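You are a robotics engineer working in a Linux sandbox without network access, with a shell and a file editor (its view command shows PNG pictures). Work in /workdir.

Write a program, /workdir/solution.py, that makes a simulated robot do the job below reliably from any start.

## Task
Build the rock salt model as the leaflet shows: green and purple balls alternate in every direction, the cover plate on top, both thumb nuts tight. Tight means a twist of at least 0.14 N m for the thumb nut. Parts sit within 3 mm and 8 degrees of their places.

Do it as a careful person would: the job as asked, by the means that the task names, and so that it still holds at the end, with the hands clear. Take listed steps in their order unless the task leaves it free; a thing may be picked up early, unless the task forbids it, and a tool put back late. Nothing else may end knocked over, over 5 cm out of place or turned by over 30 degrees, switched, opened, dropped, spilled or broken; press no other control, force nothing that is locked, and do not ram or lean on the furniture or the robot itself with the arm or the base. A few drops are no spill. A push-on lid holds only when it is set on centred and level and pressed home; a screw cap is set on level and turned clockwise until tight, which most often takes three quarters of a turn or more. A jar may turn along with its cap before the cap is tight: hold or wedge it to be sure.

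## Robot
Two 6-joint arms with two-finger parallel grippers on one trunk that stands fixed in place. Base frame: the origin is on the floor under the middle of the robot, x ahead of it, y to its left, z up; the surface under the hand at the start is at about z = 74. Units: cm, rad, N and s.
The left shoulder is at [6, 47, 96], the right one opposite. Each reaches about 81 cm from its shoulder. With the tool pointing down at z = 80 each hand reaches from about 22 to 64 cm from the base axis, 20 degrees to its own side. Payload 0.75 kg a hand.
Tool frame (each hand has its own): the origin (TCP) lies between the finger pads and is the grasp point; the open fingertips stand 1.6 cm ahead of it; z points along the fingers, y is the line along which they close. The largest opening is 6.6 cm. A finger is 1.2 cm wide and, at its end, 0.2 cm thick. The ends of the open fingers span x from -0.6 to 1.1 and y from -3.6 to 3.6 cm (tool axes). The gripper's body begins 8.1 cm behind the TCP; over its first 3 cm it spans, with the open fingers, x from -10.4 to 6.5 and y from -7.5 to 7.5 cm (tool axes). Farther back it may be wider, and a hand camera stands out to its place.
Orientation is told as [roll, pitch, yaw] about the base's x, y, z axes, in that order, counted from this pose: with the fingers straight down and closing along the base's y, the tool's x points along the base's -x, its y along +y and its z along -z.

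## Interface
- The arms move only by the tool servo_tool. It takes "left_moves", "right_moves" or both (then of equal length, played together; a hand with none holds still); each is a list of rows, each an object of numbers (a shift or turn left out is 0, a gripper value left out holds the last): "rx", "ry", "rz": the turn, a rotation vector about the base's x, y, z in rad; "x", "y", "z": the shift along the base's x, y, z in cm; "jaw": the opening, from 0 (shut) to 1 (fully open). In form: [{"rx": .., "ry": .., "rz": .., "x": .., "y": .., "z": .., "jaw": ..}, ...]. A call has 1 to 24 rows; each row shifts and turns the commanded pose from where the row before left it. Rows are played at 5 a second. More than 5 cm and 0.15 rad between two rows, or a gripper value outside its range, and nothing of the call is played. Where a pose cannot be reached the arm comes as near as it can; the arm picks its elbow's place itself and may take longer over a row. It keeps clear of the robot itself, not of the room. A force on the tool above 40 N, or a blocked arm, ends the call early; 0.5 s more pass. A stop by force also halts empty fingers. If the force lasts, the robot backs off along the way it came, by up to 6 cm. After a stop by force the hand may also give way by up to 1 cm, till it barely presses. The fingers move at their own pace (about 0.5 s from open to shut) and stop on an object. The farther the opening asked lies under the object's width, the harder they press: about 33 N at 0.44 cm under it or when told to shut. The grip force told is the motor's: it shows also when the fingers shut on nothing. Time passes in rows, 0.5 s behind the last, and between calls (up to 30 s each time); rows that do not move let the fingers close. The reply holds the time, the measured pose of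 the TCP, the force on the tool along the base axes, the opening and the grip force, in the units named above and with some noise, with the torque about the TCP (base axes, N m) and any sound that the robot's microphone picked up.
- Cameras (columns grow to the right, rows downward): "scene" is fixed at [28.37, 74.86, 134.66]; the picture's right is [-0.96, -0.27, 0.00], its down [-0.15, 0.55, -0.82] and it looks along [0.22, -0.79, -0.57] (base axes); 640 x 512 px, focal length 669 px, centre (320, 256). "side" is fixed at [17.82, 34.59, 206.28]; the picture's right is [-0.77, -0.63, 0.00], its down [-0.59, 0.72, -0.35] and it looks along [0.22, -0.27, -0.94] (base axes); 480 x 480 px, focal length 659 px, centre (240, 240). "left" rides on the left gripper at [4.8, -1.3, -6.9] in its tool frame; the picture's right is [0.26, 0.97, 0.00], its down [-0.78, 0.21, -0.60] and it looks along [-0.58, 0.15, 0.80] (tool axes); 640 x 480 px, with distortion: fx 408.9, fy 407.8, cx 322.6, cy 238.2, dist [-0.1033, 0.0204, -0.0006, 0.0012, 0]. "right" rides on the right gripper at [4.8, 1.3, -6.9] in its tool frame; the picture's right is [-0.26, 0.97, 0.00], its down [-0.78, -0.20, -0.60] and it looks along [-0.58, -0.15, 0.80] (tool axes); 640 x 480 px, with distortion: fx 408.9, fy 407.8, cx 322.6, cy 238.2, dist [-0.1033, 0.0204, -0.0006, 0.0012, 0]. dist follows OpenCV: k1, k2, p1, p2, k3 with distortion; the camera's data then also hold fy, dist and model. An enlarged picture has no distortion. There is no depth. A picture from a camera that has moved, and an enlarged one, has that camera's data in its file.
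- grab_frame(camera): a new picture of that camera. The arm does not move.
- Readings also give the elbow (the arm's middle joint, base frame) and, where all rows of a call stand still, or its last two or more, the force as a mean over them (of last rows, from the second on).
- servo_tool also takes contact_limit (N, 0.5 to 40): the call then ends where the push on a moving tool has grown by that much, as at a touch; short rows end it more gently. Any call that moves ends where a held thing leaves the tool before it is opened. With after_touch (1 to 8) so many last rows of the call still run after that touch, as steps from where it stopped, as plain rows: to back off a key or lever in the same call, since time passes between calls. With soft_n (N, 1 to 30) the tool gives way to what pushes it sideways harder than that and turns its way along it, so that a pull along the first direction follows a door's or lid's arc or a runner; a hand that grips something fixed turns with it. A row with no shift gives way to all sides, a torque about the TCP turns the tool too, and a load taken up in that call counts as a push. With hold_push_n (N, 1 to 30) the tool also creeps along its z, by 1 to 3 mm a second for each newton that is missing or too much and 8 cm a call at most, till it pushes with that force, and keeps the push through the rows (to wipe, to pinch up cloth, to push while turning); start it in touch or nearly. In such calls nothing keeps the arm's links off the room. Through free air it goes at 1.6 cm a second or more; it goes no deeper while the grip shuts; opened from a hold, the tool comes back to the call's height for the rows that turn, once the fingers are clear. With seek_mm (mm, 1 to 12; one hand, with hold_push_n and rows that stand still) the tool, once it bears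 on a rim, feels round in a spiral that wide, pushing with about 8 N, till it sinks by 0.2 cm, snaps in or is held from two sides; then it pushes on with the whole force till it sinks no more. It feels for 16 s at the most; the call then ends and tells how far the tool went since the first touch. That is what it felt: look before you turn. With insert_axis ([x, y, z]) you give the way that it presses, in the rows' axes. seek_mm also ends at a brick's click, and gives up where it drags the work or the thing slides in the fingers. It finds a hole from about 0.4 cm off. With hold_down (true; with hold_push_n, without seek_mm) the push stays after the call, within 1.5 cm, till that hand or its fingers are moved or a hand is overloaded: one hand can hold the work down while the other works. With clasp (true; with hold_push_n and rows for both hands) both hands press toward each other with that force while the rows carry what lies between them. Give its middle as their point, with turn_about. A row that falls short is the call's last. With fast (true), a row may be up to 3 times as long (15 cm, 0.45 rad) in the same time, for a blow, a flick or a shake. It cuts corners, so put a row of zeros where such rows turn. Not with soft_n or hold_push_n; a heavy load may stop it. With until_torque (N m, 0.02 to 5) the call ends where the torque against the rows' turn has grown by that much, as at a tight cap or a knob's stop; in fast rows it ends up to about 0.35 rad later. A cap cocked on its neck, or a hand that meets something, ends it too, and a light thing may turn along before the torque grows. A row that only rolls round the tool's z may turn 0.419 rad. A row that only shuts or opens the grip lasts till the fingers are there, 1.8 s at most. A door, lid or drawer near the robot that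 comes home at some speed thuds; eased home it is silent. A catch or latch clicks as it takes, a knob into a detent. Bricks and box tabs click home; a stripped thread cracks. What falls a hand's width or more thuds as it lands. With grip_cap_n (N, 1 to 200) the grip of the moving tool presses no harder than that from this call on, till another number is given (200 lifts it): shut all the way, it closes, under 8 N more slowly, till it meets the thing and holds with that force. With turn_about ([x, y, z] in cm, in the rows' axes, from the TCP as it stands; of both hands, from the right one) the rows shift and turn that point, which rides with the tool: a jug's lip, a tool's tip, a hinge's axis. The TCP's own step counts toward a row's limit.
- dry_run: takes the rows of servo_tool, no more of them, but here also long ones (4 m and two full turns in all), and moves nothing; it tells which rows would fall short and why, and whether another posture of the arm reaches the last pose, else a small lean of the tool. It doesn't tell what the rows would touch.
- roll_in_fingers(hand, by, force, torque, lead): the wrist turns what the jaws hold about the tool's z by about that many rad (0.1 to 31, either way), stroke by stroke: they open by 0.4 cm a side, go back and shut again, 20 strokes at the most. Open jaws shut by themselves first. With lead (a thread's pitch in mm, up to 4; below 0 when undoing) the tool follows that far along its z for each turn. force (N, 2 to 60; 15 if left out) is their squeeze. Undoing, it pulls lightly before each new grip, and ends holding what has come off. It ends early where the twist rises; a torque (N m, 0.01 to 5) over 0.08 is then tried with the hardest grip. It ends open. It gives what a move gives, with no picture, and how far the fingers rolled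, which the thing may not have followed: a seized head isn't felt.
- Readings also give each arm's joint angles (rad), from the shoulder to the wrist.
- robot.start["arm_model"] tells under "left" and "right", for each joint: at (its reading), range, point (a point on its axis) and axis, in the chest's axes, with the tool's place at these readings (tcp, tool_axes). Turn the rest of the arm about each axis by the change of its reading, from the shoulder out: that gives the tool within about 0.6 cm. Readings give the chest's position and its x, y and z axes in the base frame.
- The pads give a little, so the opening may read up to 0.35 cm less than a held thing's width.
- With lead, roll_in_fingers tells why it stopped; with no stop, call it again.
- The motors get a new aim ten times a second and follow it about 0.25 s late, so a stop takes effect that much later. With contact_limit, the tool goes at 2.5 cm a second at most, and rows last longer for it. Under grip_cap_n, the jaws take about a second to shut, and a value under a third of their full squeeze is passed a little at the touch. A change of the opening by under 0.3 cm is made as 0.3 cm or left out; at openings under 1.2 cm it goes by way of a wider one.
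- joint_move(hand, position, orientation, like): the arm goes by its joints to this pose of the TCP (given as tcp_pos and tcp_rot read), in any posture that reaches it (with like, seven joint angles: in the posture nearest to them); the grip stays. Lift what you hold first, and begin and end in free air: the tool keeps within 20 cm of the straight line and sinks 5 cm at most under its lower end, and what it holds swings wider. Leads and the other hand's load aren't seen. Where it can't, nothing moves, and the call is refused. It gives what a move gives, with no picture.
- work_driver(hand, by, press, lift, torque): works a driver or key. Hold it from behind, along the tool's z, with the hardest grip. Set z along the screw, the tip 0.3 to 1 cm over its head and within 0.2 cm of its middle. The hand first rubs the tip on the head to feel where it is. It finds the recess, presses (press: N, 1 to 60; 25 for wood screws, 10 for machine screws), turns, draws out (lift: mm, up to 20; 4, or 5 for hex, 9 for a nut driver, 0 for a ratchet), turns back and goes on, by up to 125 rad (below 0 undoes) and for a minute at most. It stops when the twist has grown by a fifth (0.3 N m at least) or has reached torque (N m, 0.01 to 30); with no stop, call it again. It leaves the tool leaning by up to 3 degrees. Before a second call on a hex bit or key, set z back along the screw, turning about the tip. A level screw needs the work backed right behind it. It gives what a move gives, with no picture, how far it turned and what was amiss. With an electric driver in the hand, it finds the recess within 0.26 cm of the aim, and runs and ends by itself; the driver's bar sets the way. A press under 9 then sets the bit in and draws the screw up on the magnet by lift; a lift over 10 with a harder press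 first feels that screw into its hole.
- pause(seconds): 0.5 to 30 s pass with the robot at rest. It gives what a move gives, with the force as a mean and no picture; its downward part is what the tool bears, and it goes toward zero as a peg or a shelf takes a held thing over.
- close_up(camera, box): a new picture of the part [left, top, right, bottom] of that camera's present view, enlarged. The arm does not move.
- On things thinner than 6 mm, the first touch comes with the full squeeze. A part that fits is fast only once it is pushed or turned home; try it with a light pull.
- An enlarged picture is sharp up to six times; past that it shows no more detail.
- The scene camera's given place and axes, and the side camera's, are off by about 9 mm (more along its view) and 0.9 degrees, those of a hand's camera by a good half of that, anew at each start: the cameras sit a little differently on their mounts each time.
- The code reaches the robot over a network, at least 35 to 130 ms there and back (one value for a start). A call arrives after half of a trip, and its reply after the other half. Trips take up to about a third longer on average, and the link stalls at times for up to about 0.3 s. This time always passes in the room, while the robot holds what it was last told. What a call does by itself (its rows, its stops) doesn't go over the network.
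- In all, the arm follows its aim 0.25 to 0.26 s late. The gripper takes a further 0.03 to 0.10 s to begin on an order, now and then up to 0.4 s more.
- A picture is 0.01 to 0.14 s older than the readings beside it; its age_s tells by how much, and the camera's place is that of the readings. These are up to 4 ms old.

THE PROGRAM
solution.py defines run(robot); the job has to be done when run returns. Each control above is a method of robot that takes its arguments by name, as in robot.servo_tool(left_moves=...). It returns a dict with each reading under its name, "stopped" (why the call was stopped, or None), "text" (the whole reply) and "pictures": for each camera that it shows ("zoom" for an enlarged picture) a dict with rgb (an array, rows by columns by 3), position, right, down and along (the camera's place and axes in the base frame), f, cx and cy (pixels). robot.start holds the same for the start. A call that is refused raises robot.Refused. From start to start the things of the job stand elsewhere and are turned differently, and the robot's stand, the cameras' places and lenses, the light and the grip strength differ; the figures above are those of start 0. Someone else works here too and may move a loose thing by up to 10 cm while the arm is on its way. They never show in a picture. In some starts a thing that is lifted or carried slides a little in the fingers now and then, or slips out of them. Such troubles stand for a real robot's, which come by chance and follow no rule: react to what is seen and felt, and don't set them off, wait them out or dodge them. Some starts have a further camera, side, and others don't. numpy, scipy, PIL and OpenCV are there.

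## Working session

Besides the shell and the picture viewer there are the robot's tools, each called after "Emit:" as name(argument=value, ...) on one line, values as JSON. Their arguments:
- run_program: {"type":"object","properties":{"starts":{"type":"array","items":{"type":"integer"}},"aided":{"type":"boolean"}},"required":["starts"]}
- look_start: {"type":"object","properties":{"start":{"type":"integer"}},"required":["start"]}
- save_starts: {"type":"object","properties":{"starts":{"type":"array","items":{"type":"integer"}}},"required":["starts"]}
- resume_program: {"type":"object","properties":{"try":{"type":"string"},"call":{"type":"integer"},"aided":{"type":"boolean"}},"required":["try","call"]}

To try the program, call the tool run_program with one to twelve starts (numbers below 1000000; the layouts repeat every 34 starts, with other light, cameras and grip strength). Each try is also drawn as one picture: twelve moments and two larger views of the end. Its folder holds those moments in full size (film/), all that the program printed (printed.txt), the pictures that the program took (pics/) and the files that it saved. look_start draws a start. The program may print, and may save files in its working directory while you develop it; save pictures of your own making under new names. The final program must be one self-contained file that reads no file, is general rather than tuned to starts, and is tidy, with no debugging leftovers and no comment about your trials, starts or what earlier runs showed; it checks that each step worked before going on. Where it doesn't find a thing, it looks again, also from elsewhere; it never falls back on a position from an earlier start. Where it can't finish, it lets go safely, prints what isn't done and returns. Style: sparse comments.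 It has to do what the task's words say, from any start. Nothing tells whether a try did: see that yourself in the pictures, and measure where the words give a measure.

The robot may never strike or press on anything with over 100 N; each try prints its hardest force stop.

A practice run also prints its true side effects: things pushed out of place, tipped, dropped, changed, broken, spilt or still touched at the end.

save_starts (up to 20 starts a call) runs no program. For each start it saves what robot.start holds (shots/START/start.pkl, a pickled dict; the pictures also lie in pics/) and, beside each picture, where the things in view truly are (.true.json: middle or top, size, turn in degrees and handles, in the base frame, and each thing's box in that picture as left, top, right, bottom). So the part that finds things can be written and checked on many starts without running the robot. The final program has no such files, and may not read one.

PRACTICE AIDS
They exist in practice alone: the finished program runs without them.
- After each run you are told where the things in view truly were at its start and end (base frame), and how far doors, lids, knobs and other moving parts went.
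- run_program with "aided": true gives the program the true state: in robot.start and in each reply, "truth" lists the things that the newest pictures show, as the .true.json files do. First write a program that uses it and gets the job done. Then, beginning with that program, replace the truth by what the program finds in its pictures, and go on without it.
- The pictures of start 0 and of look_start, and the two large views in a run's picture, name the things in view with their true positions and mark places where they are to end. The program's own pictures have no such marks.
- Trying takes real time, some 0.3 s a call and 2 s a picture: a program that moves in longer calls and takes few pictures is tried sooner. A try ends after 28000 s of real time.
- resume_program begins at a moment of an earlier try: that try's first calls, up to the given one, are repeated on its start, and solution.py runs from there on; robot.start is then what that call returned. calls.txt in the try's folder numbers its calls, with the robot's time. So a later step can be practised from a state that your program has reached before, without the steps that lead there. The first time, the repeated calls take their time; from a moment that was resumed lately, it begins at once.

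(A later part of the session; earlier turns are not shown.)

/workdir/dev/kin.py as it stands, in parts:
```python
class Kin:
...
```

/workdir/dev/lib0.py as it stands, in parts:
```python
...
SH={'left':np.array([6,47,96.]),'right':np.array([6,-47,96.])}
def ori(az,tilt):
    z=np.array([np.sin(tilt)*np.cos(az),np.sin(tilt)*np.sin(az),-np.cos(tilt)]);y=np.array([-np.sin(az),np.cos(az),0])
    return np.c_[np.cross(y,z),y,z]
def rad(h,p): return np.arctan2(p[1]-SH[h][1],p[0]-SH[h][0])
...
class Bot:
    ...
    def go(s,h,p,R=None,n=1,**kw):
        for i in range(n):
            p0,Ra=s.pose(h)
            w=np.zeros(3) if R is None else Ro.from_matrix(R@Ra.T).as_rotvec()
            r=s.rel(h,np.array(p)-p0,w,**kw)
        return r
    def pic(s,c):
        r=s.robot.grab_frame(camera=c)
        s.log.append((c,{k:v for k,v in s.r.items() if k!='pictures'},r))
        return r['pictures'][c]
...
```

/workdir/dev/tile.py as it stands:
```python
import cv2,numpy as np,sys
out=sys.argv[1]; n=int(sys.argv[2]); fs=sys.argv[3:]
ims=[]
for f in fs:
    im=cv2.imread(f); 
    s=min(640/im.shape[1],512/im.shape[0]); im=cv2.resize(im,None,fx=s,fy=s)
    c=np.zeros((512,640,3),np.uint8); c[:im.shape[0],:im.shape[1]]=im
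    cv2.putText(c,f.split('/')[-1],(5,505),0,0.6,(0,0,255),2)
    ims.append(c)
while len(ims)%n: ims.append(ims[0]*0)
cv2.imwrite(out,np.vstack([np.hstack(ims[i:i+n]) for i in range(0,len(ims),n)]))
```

Emit:
run_program(starts=[5], aided=true)

```text
start 5: the program ran to its end; ended at 31 s after 41 calls; force stops 0; side effects: none; picture: runs/007_start5/film.png
truly, at the start (base frame, cm): sodium ball middle [50.2, -21.1, 76.3], turned -87.0 degrees; sodium ball middle [44.3, -27.4, 76.3], turned -87.0 degrees; chloride ball middle [50.5, -27.1, 77.2], turned -87.0 degrees; chloride ball middle [49.9, -15.1, 77.2], turned -87.0 degrees; sodium ball middle [43.7, -15.5, 76.3], turned -87.0 degrees; sodium ball middle [56.2, 20.2, 76.3], turned -80.0 degrees; chloride ball middle [44.0, -21.5, 77.2], turned -87.0 degrees; chloride ball middle [55.2, 26.1, 77.2], turned -80.0 degrees; sodium ball middle [50.1, 19.1, 76.3], turned -80.0 degrees; sodium ball middle [49.1, 25.0, 76.3], turned -80.0 degrees; chloride ball middle [54.1, 32.0, 77.2], turned -80.0 degrees; chloride ball middle [48.0, 30.9, 77.2], turned -80.0 degrees; cover plate middle [62.9, -20.4, 76.0], turned -67.0 degrees; thumb nut middle [60.4, -14.6, 75.5], turned 113.0 degrees; thumb nut middle [65.5, -26.3, 75.5], turned 113.0 degrees; lattice stand middle [51.5, 1.0, 80.9], turned -90.0 degrees
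truly, at the end (base frame, cm): sodium ball middle [50.2, -21.1, 76.3], turned -87.0 degrees; sodium ball middle [44.3, -27.4, 76.3], turned -87.0 degrees; chloride ball middle [50.5, -27.1, 77.2], turned -87.0 degrees; chloride ball middle [49.9, -15.1, 77.2], turned -87.0 degrees; sodium ball middle [43.7, -15.5, 76.3], turned -87.0 degrees; sodium ball middle [56.2, 20.2, 76.3], turned -80.0 degrees; chloride ball middle [44.0, -21.5, 77.2], turned -87.0 degrees; chloride ball middle [55.2, 26.1, 77.2], turned -80.0 degrees; sodium ball middle [50.1, 19.1, 76.3], turned -80.0 degrees; sodium ball middle [49.1, 25.0, 76.3], turned -80.0 degrees; chloride ball middle [54.1, 32.0, 77.2], turned -80.0 degrees; chloride ball middle [48.0, 30.9, 77.2], turned -80.0 degrees; cover plate middle [62.9, -20.4, 76.0], turned -67.0 degrees; thumb nut middle [60.4, -14.6, 75.5], turned 113.0 degrees; thumb nut middle [65.5, -26.3, 75.5], turned 113.0 degrees; parts board middle [62.9, -20.4, 74.8], turned -67.0 degrees
-0.019, -0.672, -0.791] [7.7, -8.6, -1.2] 6.61 None 2.4
rel left [ 4.69 -3.32 -6.3 ] -> [49.42, 5.41, 90.52] [0.009, -0.883, -0.447] [-5.2, 8.0, 2.2] 6.61 None 3.8
rel left [ 0.08 -0.81 -0.52] -> [49.65, 4.61, 90.02] [0.002, -0.88, -0.435] [-6.5, 8.7, 1.7] 6.61 None 4.6
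rel left [-2.65  0.39 -6.02] -> [47.29, 4.52, 84.76] [-0.005, -0.887, -0.441] [1.4, -1.0, 3.7] 6.61 None 5.9
rel left [-0.29  0.48 -0.76] -> [46.91, 4.91, 84.01] [-0.004, -0.873, -0.442] [1.4, -0.4, 3.0] 6.61 None 6.7
rel left [-2.91  3.09 10.99] -> [43.52, 8.05, 93.32] [0.0, -0.314, -0.791] [-2.1, 1.2, -3.5] 6.61 None 8.4
rel left [ 0.48 -2.05 -8.32] -> [44.14, 6.48, 86.23] [0.004, -0.192, -0.493] [-7.9, 10.0, -0.7] 6.61 None 9.6
rel left [-4.14  5.52  8.77] -> [40.19, 11.06, 94.43] [-0.005, -0.171, -0.785] [7.7, -8.3, -0.6] 6.61 None 11.2
rel left [ 13.01  10.14 -11.13] -> [52.67, 21.73, 83.86] [-0.005, -0.093, -0.496] [-11.8, 5.7, 0.8] 6.61 None 13.2
rel left [ 0.53 -0.53 -0.56] -> [53.34, 21.54, 83.21] [0.002, -0.084, -0.487] [-11.1, 6.7, -0.1] 6.61 None 14.0
rel left [-1.14  5.56  0.99] -> [52.41, 26.68, 83.55] [0.0, -0.078, -0.401] [11.1, -5.6, -2.3] 6.61 None 15.1
rel left [-0.21  0.42  0.65] -> [52.06, 26.87, 84.2] [0.0, -0.091, -0.403] [12.2, -5.4, -2.2] 6.61 None 15.9
rel left [-12.06  -1.87  13.8 ] -> [40.66, 25.19, 98.42] [0.018, -0.007, -0.002] [8.7, -3.9, 0.5] 6.61 None 18.0
rel right [ 22.63   7.48 -20.6 ] -> [56.7, -15.92, 86.89] [0.01, -0.333, 0.54] [-11.2, -6.5, -0.8] 6.61 None 20.8
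rel right [0.7  0.32 0.61] -> [57.55, -15.57, 87.54] [0.003, -0.351, 0.538] [-12.9, -7.5, 0.2] 6.61 None 21.6
rel right [ 1.85  0.47 -8.04] -> [59.59, -14.72, 80.08] [-0.005, -0.707, 0.539] [1.0, 0.9, 2.7] 6.61 None 22.9
rel right [-0.19 -0.38 -0.58] -> [59.51, -15.07, 79.57] [0.007, -0.707, 0.534] [0.7, 1.7, 2.7] 6.61 None 23.7
rel right [-2.11 -0.53  7.93] -> [57.3, -16.46, 85.72] [-0.005, -0.319, 0.534] [-2.4, -1.2, -2.8] 6.61 None 25.1
rel right [ 2.6  -4.94  2.28] -> [59.89, -20.74, 87.93] [-0.002, -0.348, 0.445] [10.7, 5.6, -2.2] 6.61 None 26.2
rel right [ 0.01 -0.66  0.07] -> [59.9, -21.21, 88.09] [0.004, -0.347, 0.435] [14.2, 7.2, -1.2] 6.61 None 27.0
rel right [ 2.    0.31 -8.09] -> [62.02, -20.83, 81.74] [0.003, -0.726, 0.435] [0.6, 2.2, 2.0] 6.61 None 28.3
rel right [-0.12 -0.07 -1.74] -> [61.49, -21.21, 79.41] [-0.007, -0.691, 0.445] [-10.5, -5.7, 4.0] 6.61 None 29.2
rel right [-1.59 -0.19  8.59] -> [60.28, -21.76, 86.83] [0.002, -0.34, 0.424] [-3.7, -2.9, -2.7] 6.61 None 30.5
True
```

```bash
cd /workdir; d=$(ls -d runs/* | tail -1); python3 dev/tile.py dev/t.png 3 $(ls $d/pics/*zoom.png)
```

```text
(no output)
```

View /workdir/dev/t.png

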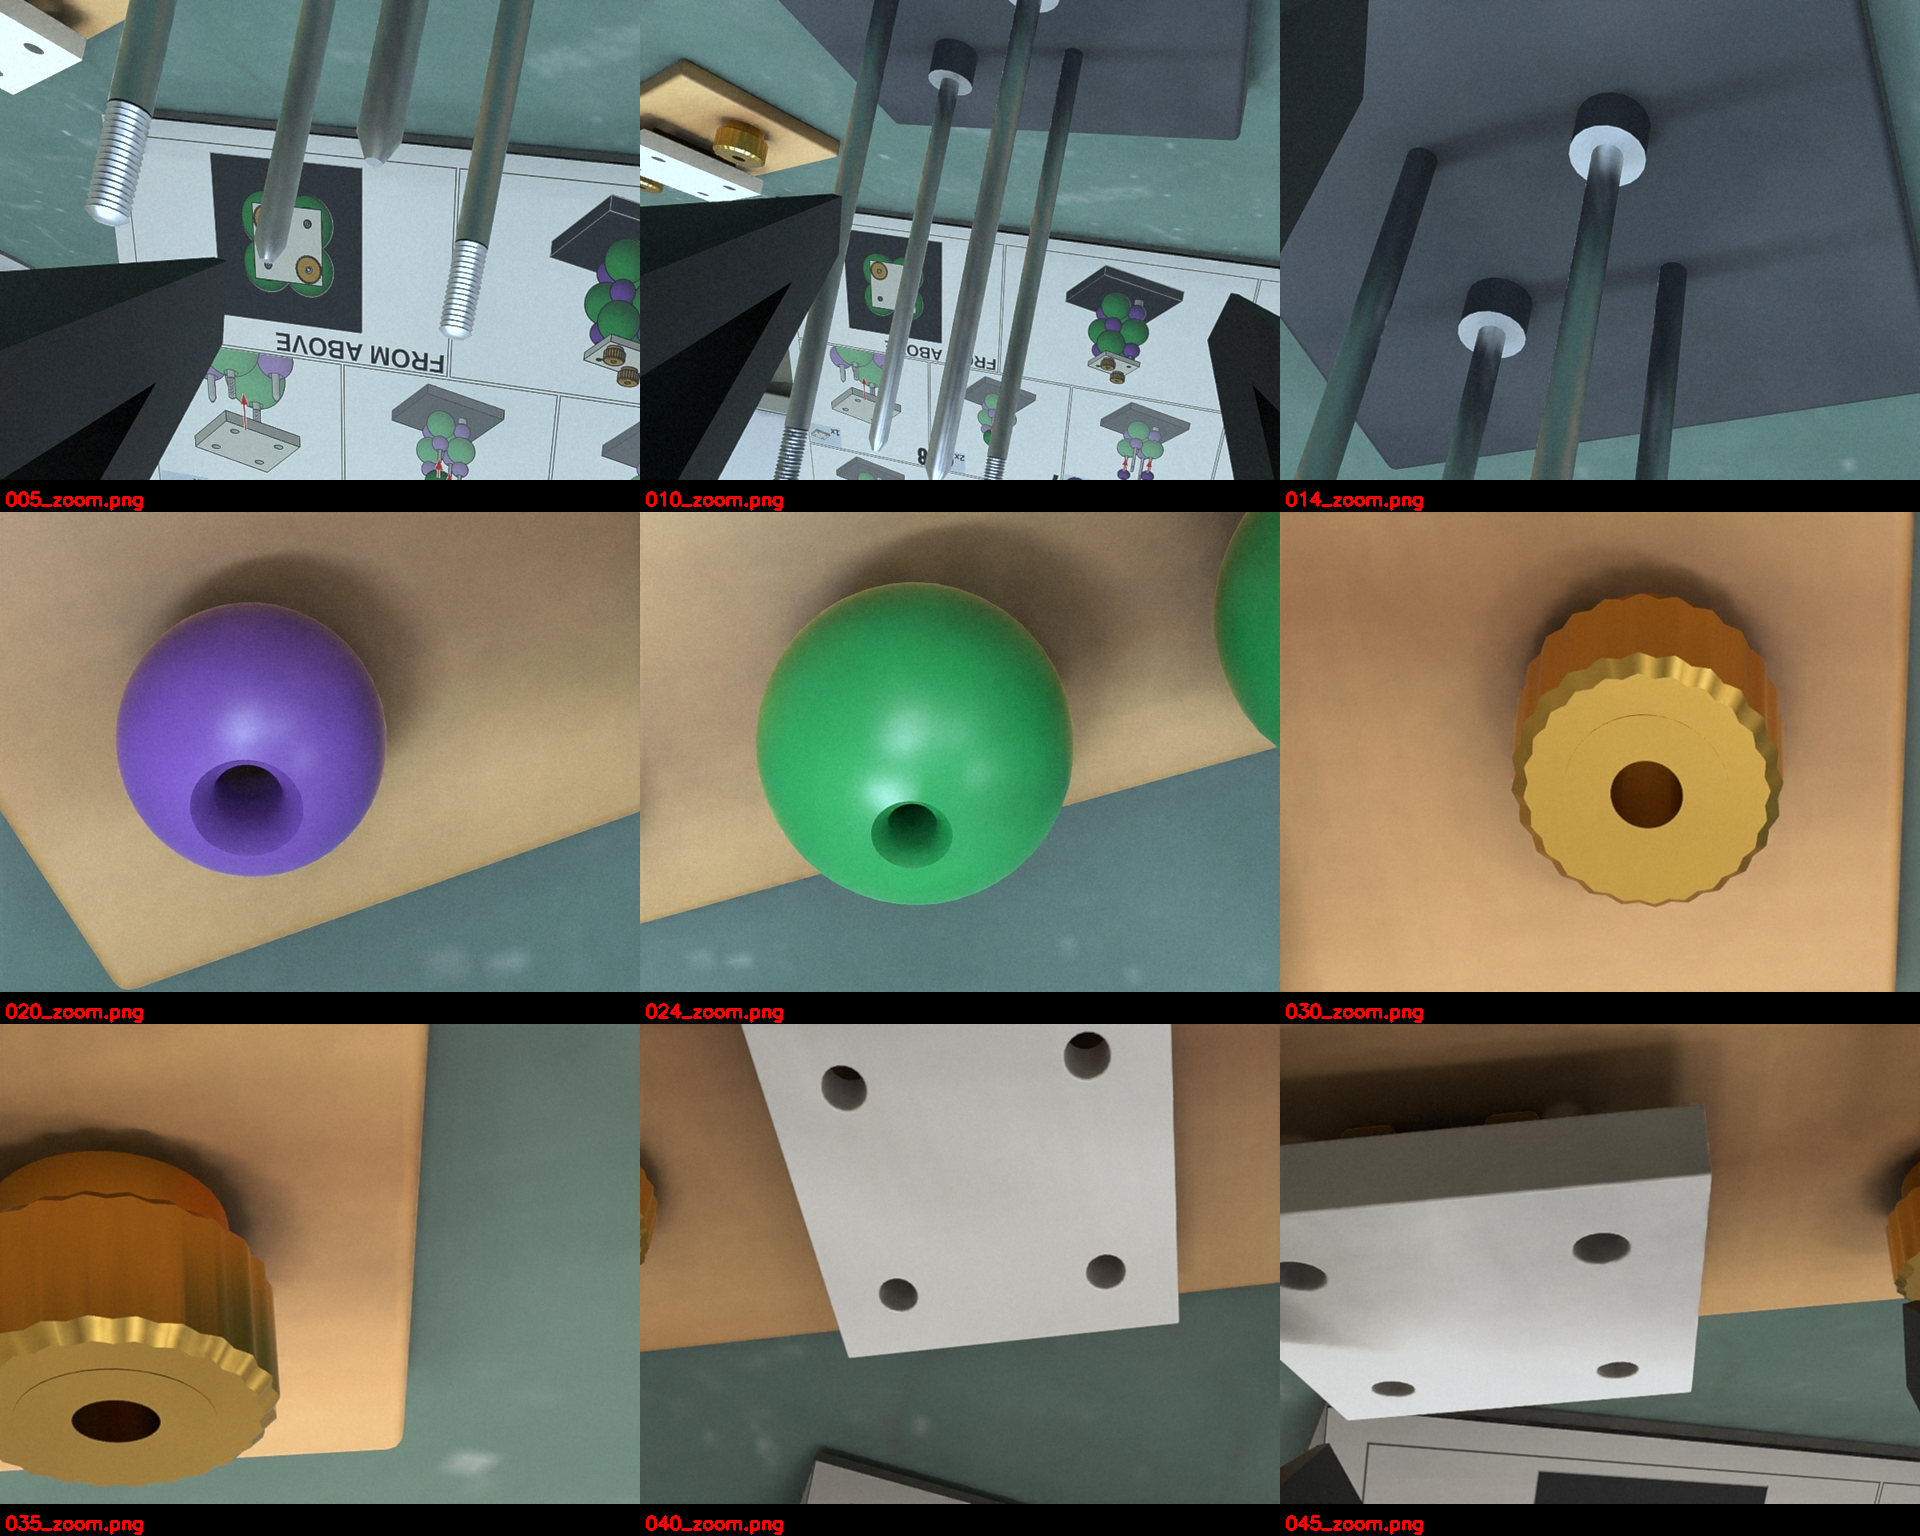

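```bash
cd /workdir
cat dev/lib0.py dev/kin.py - > solution.py <<'E'
def run(robot):
    b=Bot(robot);T=robot.start['truth'];rng=np.random.default_rng(1)
    print(T)
    for h,sg in(('left',1),('right',-1)):
        K=Kin(robot.start,h)
        c=np.mean([x['centre'] for x in T if 'ball' in x['name'] and x['centre'][1]*sg>0],0)
        b.pic(h)
        for i in range(26):
            while 1:
                tilt=rng.uniform(-5,45)*D;az=rad(h,c)+rng.uniform(-.7,.7);R=ori(az,tilt)
                dist=rng.uniform(13,26)
                look=R@np.array([-.42,0.1*sg,.9]);look/=np.linalg.norm(look)
                p=c-look*dist-R@np.array([4.8,-1.3*sg,-6.9])
                w=p-20*R[:,2]-SH[h]
                if p[2]>83 and 35<np.linalg.norm(w)<58 and p[1]*sg>10+(p[2]<92)*3:break
            b.go(h,p,R,say=False);b.pic(h)
        b.go(h,[35,25*sg,100],ori(0,0))
    pickle.dump(({k:v for k,v in robot.start.items()},b.log),open('log.pkl','wb'))
E
```

```text
(no output)
```

Emit:
run_program(starts=[2,7,13], aided=true)

```text
start 2: the program ran to its end; ended at 85 s after 108 calls; force stops 0; side effects: none; picture: runs/008_start2/film.png
truly, at the start (base frame, cm): sodium ball middle [52.9, -20.7, 76.3], turned -75.0 degrees; sodium ball middle [48.4, -28.1, 76.3], turned -75.0 degrees; chloride ball middle [54.4, -26.5, 77.2], turned -75.0 degrees; chloride ball middle [51.3, -14.9, 77.2], turned -75.0 degrees; sodium ball middle [45.3, -16.6, 76.3], turned -75.0 degrees; sodium ball middle [51.9, 13.9, 76.3], turned -81.0 degrees; chloride ball middle [46.9, -22.3, 77.2], turned -75.0 degrees; chloride ball middle [51.1, 19.9, 77.2], turned -81.0 degrees; sodium ball middle [45.8, 13.0, 76.3], turned -81.0 degrees; sodium ball middle [44.9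, 18.9, 76.3], turned -81.0 degrees; chloride ball middle [50.2, 25.8, 77.2], turned -81.0 degrees; chloride ball middle [44.0, 24.9, 77.2], turned -81.0 degrees; cover plate middle [64.8, -23.7, 76.0], turned -87.0 degrees; thumb nut middle [64.4, -17.3, 75.5], turned 93.0 degrees; thumb nut middle [65.2, -30.1, 75.5], turned 93.0 degrees; peg board middle [49.9, -21.5, 75.1], turned -75.0 degrees
truly, at the end (base frame, cm): sodium ball middle [52.9, -20.7, 76.3], turned -75.0 degrees; sodium ball middle [48.4, -28.1, 76.3], turned -75.0 degrees; chloride ball middle [54.4, -26.5, 77.2], turned -75.0 degrees; chloride ball middle [51.3, -14.9, 77.2], turned -75.0 degrees; sodium ball middle [45.3, -16.6, 76.3], turned -75.0 degrees; sodium ball middle [51.9, 13.9, 76.3], turned -81.0 degrees; chloride ball middle [46.9, -22.3, 77.2], turned -75.0 degrees; chloride ball middle [51.1, 19.9, 77.2], turned -81.0 degrees; sodium ball middle [45.8, 13.0, 76.3], turned -81.0 degrees; sodium ball middle [44.9, 18.9, 76.3], turned -81.0 degrees; chloride ball middle [50.2, 25.8, 77.2], turned -81.0 degrees; chloride ball middle [44.0, 24.9, 77.2], turned -81.0 degrees; cover plate middle [64.8, -23.7, 76.0], turned -87.0 degrees; thumb nut middle [64.4, -17.3, 75.5], turned 93.0 degrees; thumb nut middle [65.2, -30.1, 75.5], turned 93.0 degrees; peg board middle [49.9, -21.5, 75.1], turned -75.0 degrees
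[{'name': 'sodium ball', 'centre': [52.9, -20.7, 76.3], 'size': [2.4, 2.4, 2.2], 'yaw': -75.0, 'tilt': 0, 'foot_top_z': [75.2, 77.4]}, {'name': 'sodium ball', 'centre': [48.4, -28.1, 76.3], 'size': [2.4, 2.4, 2.2], 'yaw': -75.0, 'tilt': 0, 'foot_top_z': [75.2, 77.4]}, {'name': 'chloride ball', 'centre': [54.4, -26.5, 77.2], 'size': [4.1, 4.1, 4.0], 'yaw': -75.0, 'tilt': 0, 'foot_top_z': [75.2, 79.2]}, {'name': 'chloride ball', 'centre': [51.3, -14.9, 77.2], 'size': [4.1, 4.1, 4.0], 'yaw': -75.0, 'tilt': 0, 'foot_top_z': [75.2, 79.2]}, {'name': 'sodium ball', 'centre': [45.3, -16.6, 76.3], 'size': [2.4, 2.4, 2.2], 'yaw': -75.0, 'tilt': 0, 'foot_top_z': [75.2, 77.4]}, {'name': 'sodium ball', 'centre': [51.9, 13.9, 76.3], 'size': [2.4, 2.4, 2.2], 'yaw': -81.0, 'tilt': 0, 'foot_top_z': [75.2, 77.4]}, {'name': 'chloride ball', 'centre': [46.9, -22.3, 77.2], 'size': [4.1, 4.1, 4.0], 'yaw': -75.0, 'tilt': 0, 'foot_top_z': [75.2, 79.2]}, {'name': 'chloride ball', 'centre': [51.1, 19.9, 77.2], 'size': [4.1, 4.1, 4.0], 'yaw': -81.0, 'tilt': 0, 'foot_top_z': [75.2, 79.2]}, {'name': 'sodium ball', 'centre': [45.8, 13.0, 76.3], 'size': [2.4, 2.4, 2.2], 'yaw': -81.0, 'tilt': 0, 'foot_top_z': [75.2, 77.4]}, {'name': 'sodium ball', 'centre': [44.9, 18.9, 76.3], 'size': [2.4, 2.4, 2.2], 'yaw': -81.0, 'tilt': 0, 'foot_top_z': [75.2, 77.4]}, {'name': 'chloride ball', 'centre': [50.2, 25.8, 77.2], 'size': [4.1, 4.1, 4.0], 'yaw': -81.0, 'tilt': 0, 'foot_top_z': [75.2, 79.2]}, {'name': 'chloride ball', 'centre': [44.0, 24.9, 77.2], 'size': [4.1, 4.1, 4.0], 'yaw': -81.0, 'tilt': 0, 'foot_top_z': [75.2, 79.2]}, {'name': 'cover plate', 'centre': [64.8, -23.7, 76.0], 'size': [5.6, 5.6, 0.8], 'yaw': -87.0, 'tilt': 0, 'foot_top_z': [75.6, 76.4]}, {'name': 'thumb nut', 'centre': [64.4, -17.3, 75.5],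 'size': [2.1, 2.1, 1.4], 'yaw': 93.0, 'tilt': 0, 'foot_top_z': [74.8, 76.2]}, {'name': 'thumb nut', 'centre': [65.2, -30.1, 75.5], 'size': [2.1, 2.1, 1.4], 'yaw': 93.0, 'tilt': 0, 'foot_top_z': [74.8, 76.2]}, {'name': 'peg board', 'centre': [49.9, -21.5, 75.1], 'size': [18.0, 12.0, 2.3], 'yaw': -75.0, 'tilt': 0, 'foot_top_z': [74.0, 76.3]}]
rel left [-8.37  3.07 14.74] -> [35.54, 25.04, 99.44] [0.021, 0.009, -0.005] [-0.3, 1.1, -3.5] 6.6 None 42.5
rel right [-9.62 -0.57 13.1 ] -> [35.39, -24.95, 99.31] [-0.031, 0.009, 0.001] [0.3, -0.5, -4.3] 6.6 None 84.8

start 7: the program ran to its end; ended at 85 s after 108 calls; force stops 0; side effects: none; picture: runs/008_start7/film.png
truly, at the start (base frame, cm): sodium ball middle [50.5, -18.2, 76.3], turned -76.0 degrees; sodium ball middle [45.9, -25.5, 76.3], turned -76.0 degrees; chloride ball middle [51.9, -24.0, 77.2], turned -76.0 degrees; chloride ball middle [49.0, -12.4, 77.2], turned -76.0 degrees; sodium ball middle [43.0, -13.9, 76.3], turned -76.0 degrees; sodium ball middle [55.6, 18.2, 76.3], turned -55.0 degrees; chloride ball middle [44.5, -19.7, 77.2], turned -76.0 degrees; chloride ball middle [52.2, 23.1, 77.2], turned -55.0 degrees; sodium ball middle [50.6, 14.7, 76.3], turned -55.0 degrees; sodium ball middle [47.1, 19.5, 76.3], turned -55.0 degrees; chloride ball middle [48.7, 28.0, 77.2], turned -55.0 degrees; chloride ball middle [43.6, 24.4, 77.2], turned -55.0 degrees; cover plate middle [65.7, -14.2, 76.0], turned -84.0 degrees; thumb nut middle [65.0, -7.8, 75.5], turned 96.0 degrees; thumb nut middle [66.4, -20.6, 75.5], turned 96.0 degrees; peg board middle [49.6, 21.3, 75.1], turned -55.0 degrees
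truly, at the end (base frame, cm): sodium ball middle [50.5, -18.2, 76.3], turned -76.0 degrees; sodium ball middle [45.9, -25.5, 76.3], turned -76.0 degrees; chloride ball middle [51.9, -24.0, 77.2], turned -76.0 degrees; chloride ball middle [49.0, -12.4, 77.2], turned -76.0 degrees; sodium ball middle [43.0, -13.9, 76.3], turned -76.0 degrees; sodium ball middle [55.6, 18.2, 76.3], turned -55.0 degrees; chloride ball middle [44.5, -19.7, 77.2], turned -76.0 degrees; chloride ball middle [52.2, 23.1, 77.2], turned -55.0 degrees; sodium ball middle [50.6, 14.7, 76.3], turned -55.0 degrees; sodium ball middle [47.1, 19.5, 76.3], turned -55.0 degrees; chloride ball middle [48.7, 28.0, 77.2], turned -55.0 degrees; chloride ball middle [43.6, 24.4, 77.2], turned -55.0 degrees; cover plate middle [65.7, -14.2, 76.0], turned -84.0 degrees; thumb nut middle [65.0, -7.8, 75.5], turned 96.0 degrees; thumb nut middle [66.4, -20.6, 75.5], turned 96.0 degrees; peg board middle [47.5, -18.9, 75.1], turned -76.0 degrees
[{'name': 'sodium ball', 'centre': [50.5, -18.2, 76.3], 'size': [2.4, 2.4, 2.2], 'yaw': -76.0, 'tilt': 0, 'foot_top_z': [75.2, 77.4]}, {'name': 'sodium ball', 'centre': [45.9, -25.5, 76.3], 'size': [2.4, 2.4, 2.2], 'yaw': -76.0, 'tilt': 0, 'foot_top_z': [75.2, 77.4]}, {'name': 'chloride ball', 'centre': [51.9, -24.0, 77.2], 'size': [4.1, 4.1, 4.0], 'yaw': -76.0, 'tilt': 0, 'foot_top_z': [75.2, 79.2]}, {'name': 'chloride ball', 'centre': [49.0, -12.4, 77.2], 'size': [4.1, 4.1, 4.0], 'yaw': -76.0, 'tilt': 0, 'foot_top_z': [75.2, 79.2]}, {'name': 'sodium ball', 'centre': [43.0, -13.9, 76.3], 'size': [2.4, 2.4, 2.2], 'yaw': -76.0, 'tilt': 0, 'foot_top_z': [75.2, 77.4]}, {'name': 'sodium ball', 'centre': [55.6, 18.2, 76.3], 'size': [2.4, 2.4, 2.2], 'yaw': -55.0, 'tilt': 0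, 'foot_top_z': [75.2, 77.4]}, {'name': 'chloride ball', 'centre': [44.5, -19.7, 77.2], 'size': [4.1, 4.1, 4.0], 'yaw': -76.0, 'tilt': 0, 'foot_top_z': [75.2, 79.2]}, {'name': 'chloride ball', 'centre': [52.2, 23.1, 77.2], 'size': [4.1, 4.1, 4.0], 'yaw': -55.0, 'tilt': 0, 'foot_top_z': [75.2, 79.2]}, {'name': 'sodium ball', 'centre': [50.6, 14.7, 76.3], 'size': [2.4, 2.4, 2.2], 'yaw': -55.0, 'tilt': 0, 'foot_top_z': [75.2, 77.4]}, {'name': 'sodium ball', 'centre': [47.1, 19.5, 76.3], 'size': [2.4, 2.4, 2.2], 'yaw': -55.0, 'tilt': 0, 'foot_top_z': [75.2, 77.4]}, {'name': 'chloride ball', 'centre': [48.7, 28.0, 77.2], 'size': [4.1, 4.1, 4.0], 'yaw': -55.0, 'tilt': 0, 'foot_top_z': [75.2, 79.2]}, {'name': 'chloride ball', 'centre': [43.6, 24.4, 77.2], 'size': [4.1, 4.1, 4.0], 'yaw': -55.0, 'tilt': 0, 'foot_top_z': [75.2, 79.2]}, {'name': 'cover plate', 'centre': [65.7, -14.2, 76.0], 'size': [5.6, 5.6, 0.8], 'yaw': -84.0, 'tilt': 0, 'foot_top_z': [75.6, 76.4]}, {'name': 'thumb nut', 'centre': [65.0, -7.8, 75.5], 'size': [2.1, 2.1, 1.4], 'yaw': 96.0, 'tilt': 0, 'foot_top_z': [74.8, 76.2]}, {'name': 'thumb nut', 'centre': [66.4, -20.6, 75.5], 'size': [2.1, 2.1, 1.4], 'yaw': 96.0, 'tilt': 0, 'foot_top_z': [74.8, 76.2]}, {'name': 'peg board', 'centre': [49.6, 21.3, 75.1], 'size': [18.0, 12.0, 2.3], 'yaw': -55.0, 'tilt': 0, 'foot_top_z': [74.0, 76.3]}]
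rel left [-9.97  1.31 14.69] -> [35.62, 24.98, 99.43] [0.028, 0.011, -0.012] [-0.6, 0.8, -4.6] 6.59 None 42.4
rel right [-5.73 -3.24 14.05] -> [34.88, -24.76, 99.79] [-0.021, -0.005, 0.018] [-0.9, 0.0, -3.6] 6.59 None 85.4

start 13: the program ran to its end; ended at 86 s after 108 calls; force stops 0; side effects: none; picture: runs/008_start13/film.png
truly, at the start (base frame, cm): sodium ball middle [49.6, -21.7, 76.3], turned -122.0 degrees; sodium ball middle [41.1, -23.5, 76.3], turned -122.0 degrees; chloride ball middle [46.4, -26.8, 77.2], turned -122.0 degrees; chloride ball middle [52.8, -16.7, 77.2], turned -122.0 degrees; sodium ball middle [47.5, -13.3, 76.3], turned -122.0 degrees; sodium ball middle [43.6, 13.6, 76.3], turned -97.0 degrees; chloride ball middle [44.3, -18.4, 77.2], turned -122.0 degrees; chloride ball middle [44.3, 19.6, 77.2], turned -97.0 degrees; sodium ball middle [37.4, 14.4, 76.3], turned -97.0 degrees; sodium ball middle [38.2, 20.4, 76.3], turned -97.0 degrees; chloride ball middle [45.1, 25.5, 77.2], turned -97.0 degrees; chloride ball middle [39.0, 26.3, 77.2], turned -97.0 degrees; cover plate middle [64.1, -18.8, 76.0], turned -79.0 degrees; thumb nut middle [62.9, -12.5, 75.5], turned 101.0 degrees; thumb nut middle [65.4, -25.1, 75.5], turned 101.0 degrees; peg board middle [46.9, -20.1, 75.1], turned -122.0 degrees
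truly, at the end (base frame, cm): sodium ball middle [49.6, -21.7, 76.3], turned -122.0 degrees; sodium ball middle [41.1, -23.5, 76.3], turned -122.0 degrees; chloride ball middle [46.4, -26.8, 77.2], turned -122.0 degrees; chloride ball middle [52.8, -16.7, 77.2], turned -122.0 degrees; sodium ball middle [47.5, -13.3, 76.3], turned -122.0 degrees; sodium ball middle [43.6, 13.6, 76.3], turned -97.0 degrees; chloride ball middle [44.3, -18.4, 77.2], turned -122.0 degrees; chloride ball middle [44.3, 19.6, 77.2], turned -97.0 degrees; sodium ball middle [37.4, 14.4, 76.3], turned -97.0 degrees; sodium ball middle [38.2, 20.4, 76.3], turned -97.0 degrees; chloride ball middle [45.1, 25.5, 77.2], turned -97.0 degrees; chloride ball middle [39.0, 26.3, 77.2], turned -97.0 degrees; cover plate middle [64.1, -18.8, 76.0], turned -79.0 degrees; thumb nut middle [62.9, -12.5, 75.5], turned 101.0 degrees; thumb nut middle [65.4, -25.1, 75.5], turned 101.0 degrees; peg board middle [41.3, 20.0, 75.1], turned -97.0 degrees
[{'name': 'sodium ball', 'centre': [49.6, -21.7, 76.3], 'size': [2.4, 2.4, 2.2], 'yaw': -122.0, 'tilt': 0, 'foot_top_z': [75.2, 77.4]}, {'name': 'sodium ball', 'centre': [41.1, -23.5, 76.3], 'size': [2.4, 2.4, 2.2], 'yaw': -122.0, 'tilt': 0, 'foot_top_z': [75.2, 77.4]}, {'name': 'chloride ball', 'centre': [46.4, -26.8, 77.2], 'size': [4.1, 4.1, 4.0], 'yaw': -122.0, 'tilt': 0, 'foot_top_z': [75.2, 79.2]}, {'name': 'chloride ball', 'centre': [52.8, -16.7, 77.2], 'size': [4.1, 4.1, 4.0], 'yaw': -122.0, 'tilt': 0, 'foot_top_z': [75.2, 79.2]}, {'name': 'sodium ball', 'centre': [47.5, -13.3, 76.3], 'size': [2.4, 2.4, 2.2], 'yaw': -122.0, 'tilt': 0, 'foot_top_z': [75.2, 77.4]}, {'name': 'sodium ball', 'centre': [43.6, 13.6, 76.3], 'size': [2.4, 2.4, 2.2], 'yaw': -97.0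, 'tilt': 0, 'foot_top_z': [75.2, 77.4]}, {'name': 'chloride ball', 'centre': [44.3, -18.4, 77.2], 'size': [4.1, 4.1, 4.0], 'yaw': -122.0, 'tilt': 0, 'foot_top_z': [75.2, 79.2]}, {'name': 'chloride ball', 'centre': [44.3, 19.6, 77.2], 'size': [4.1, 4.1, 4.0], 'yaw': -97.0, 'tilt': 0, 'foot_top_z': [75.2, 79.2]}, {'name': 'sodium ball', 'centre': [37.4, 14.4, 76.3], 'size': [2.4, 2.4, 2.2], 'yaw': -97.0, 'tilt': 0, 'foot_top_z': [75.2, 77.4]}, {'name': 'sodium ball', 'centre': [38.2, 20.4, 76.3], 'size': [2.4, 2.4, 2.2], 'yaw': -97.0, 'tilt': 0, 'foot_top_z': [75.2, 77.4]}, {'name': 'chloride ball', 'centre': [45.1, 25.5, 77.2], 'size': [4.1, 4.1, 4.0], 'yaw': -97.0, 'tilt': 0, 'foot_top_z': [75.2, 79.2]}, {'name': 'chloride ball', 'centre': [39.0, 26.3, 77.2], 'size': [4.1, 4.1, 4.0], 'yaw': -97.0, 'tilt': 0, 'foot_top_z': [75.2, 79.2]}, {'name': 'cover plate', 'centre': [64.1, -18.8, 76.0], 'size': [5.6, 5.6, 0.8], 'yaw': -79.0, 'tilt': 0, 'foot_top_z': [75.6, 76.4]}, {'name': 'thumb nut', 'centre': [62.9, -12.5, 75.5], 'size': [2.1, 2.1, 1.4], 'yaw': 101.0, 'tilt': 0, 'foot_top_z': [74.8, 76.2]}, {'name': 'thumb nut', 'centre': [65.4, -25.1, 75.5], 'size': [2.1, 2.1, 1.4], 'yaw': 101.0, 'tilt': 0, 'foot_top_z': [74.8, 76.2]}, {'name': 'peg board', 'centre': [46.9, -20.1, 75.1], 'size': [18.0, 12.0, 2.3], 'yaw': -122.0, 'tilt': 0, 'foot_top_z': [74.0, 76.3]}]
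rel left [-1.7   3.97 14.53] -> [35.08, 25.17, 99.03] [0.02, 0.014, -0.012] [-0.9, -1.0, -4.3] 6.6 None 41.3
rel right [-5.48 -1.87 14.51] -> [35.24, -25.26, 99.62] [-0.021, 0.0, -0.002] [0.9, -0.7, -4.1] 6.6 None 85.5
```

```bash
cd /workdir; ls runs; d=$(ls -d runs/* | tail -1); python3 dev/tile.py dev/t.png 3 $(ls $d/pics/*.png | awk 'NR%9==5')
```

```text
003_start1
004_start0
005_start5
006_start5
007_start5
008_start13
008_start2
008_start7
```

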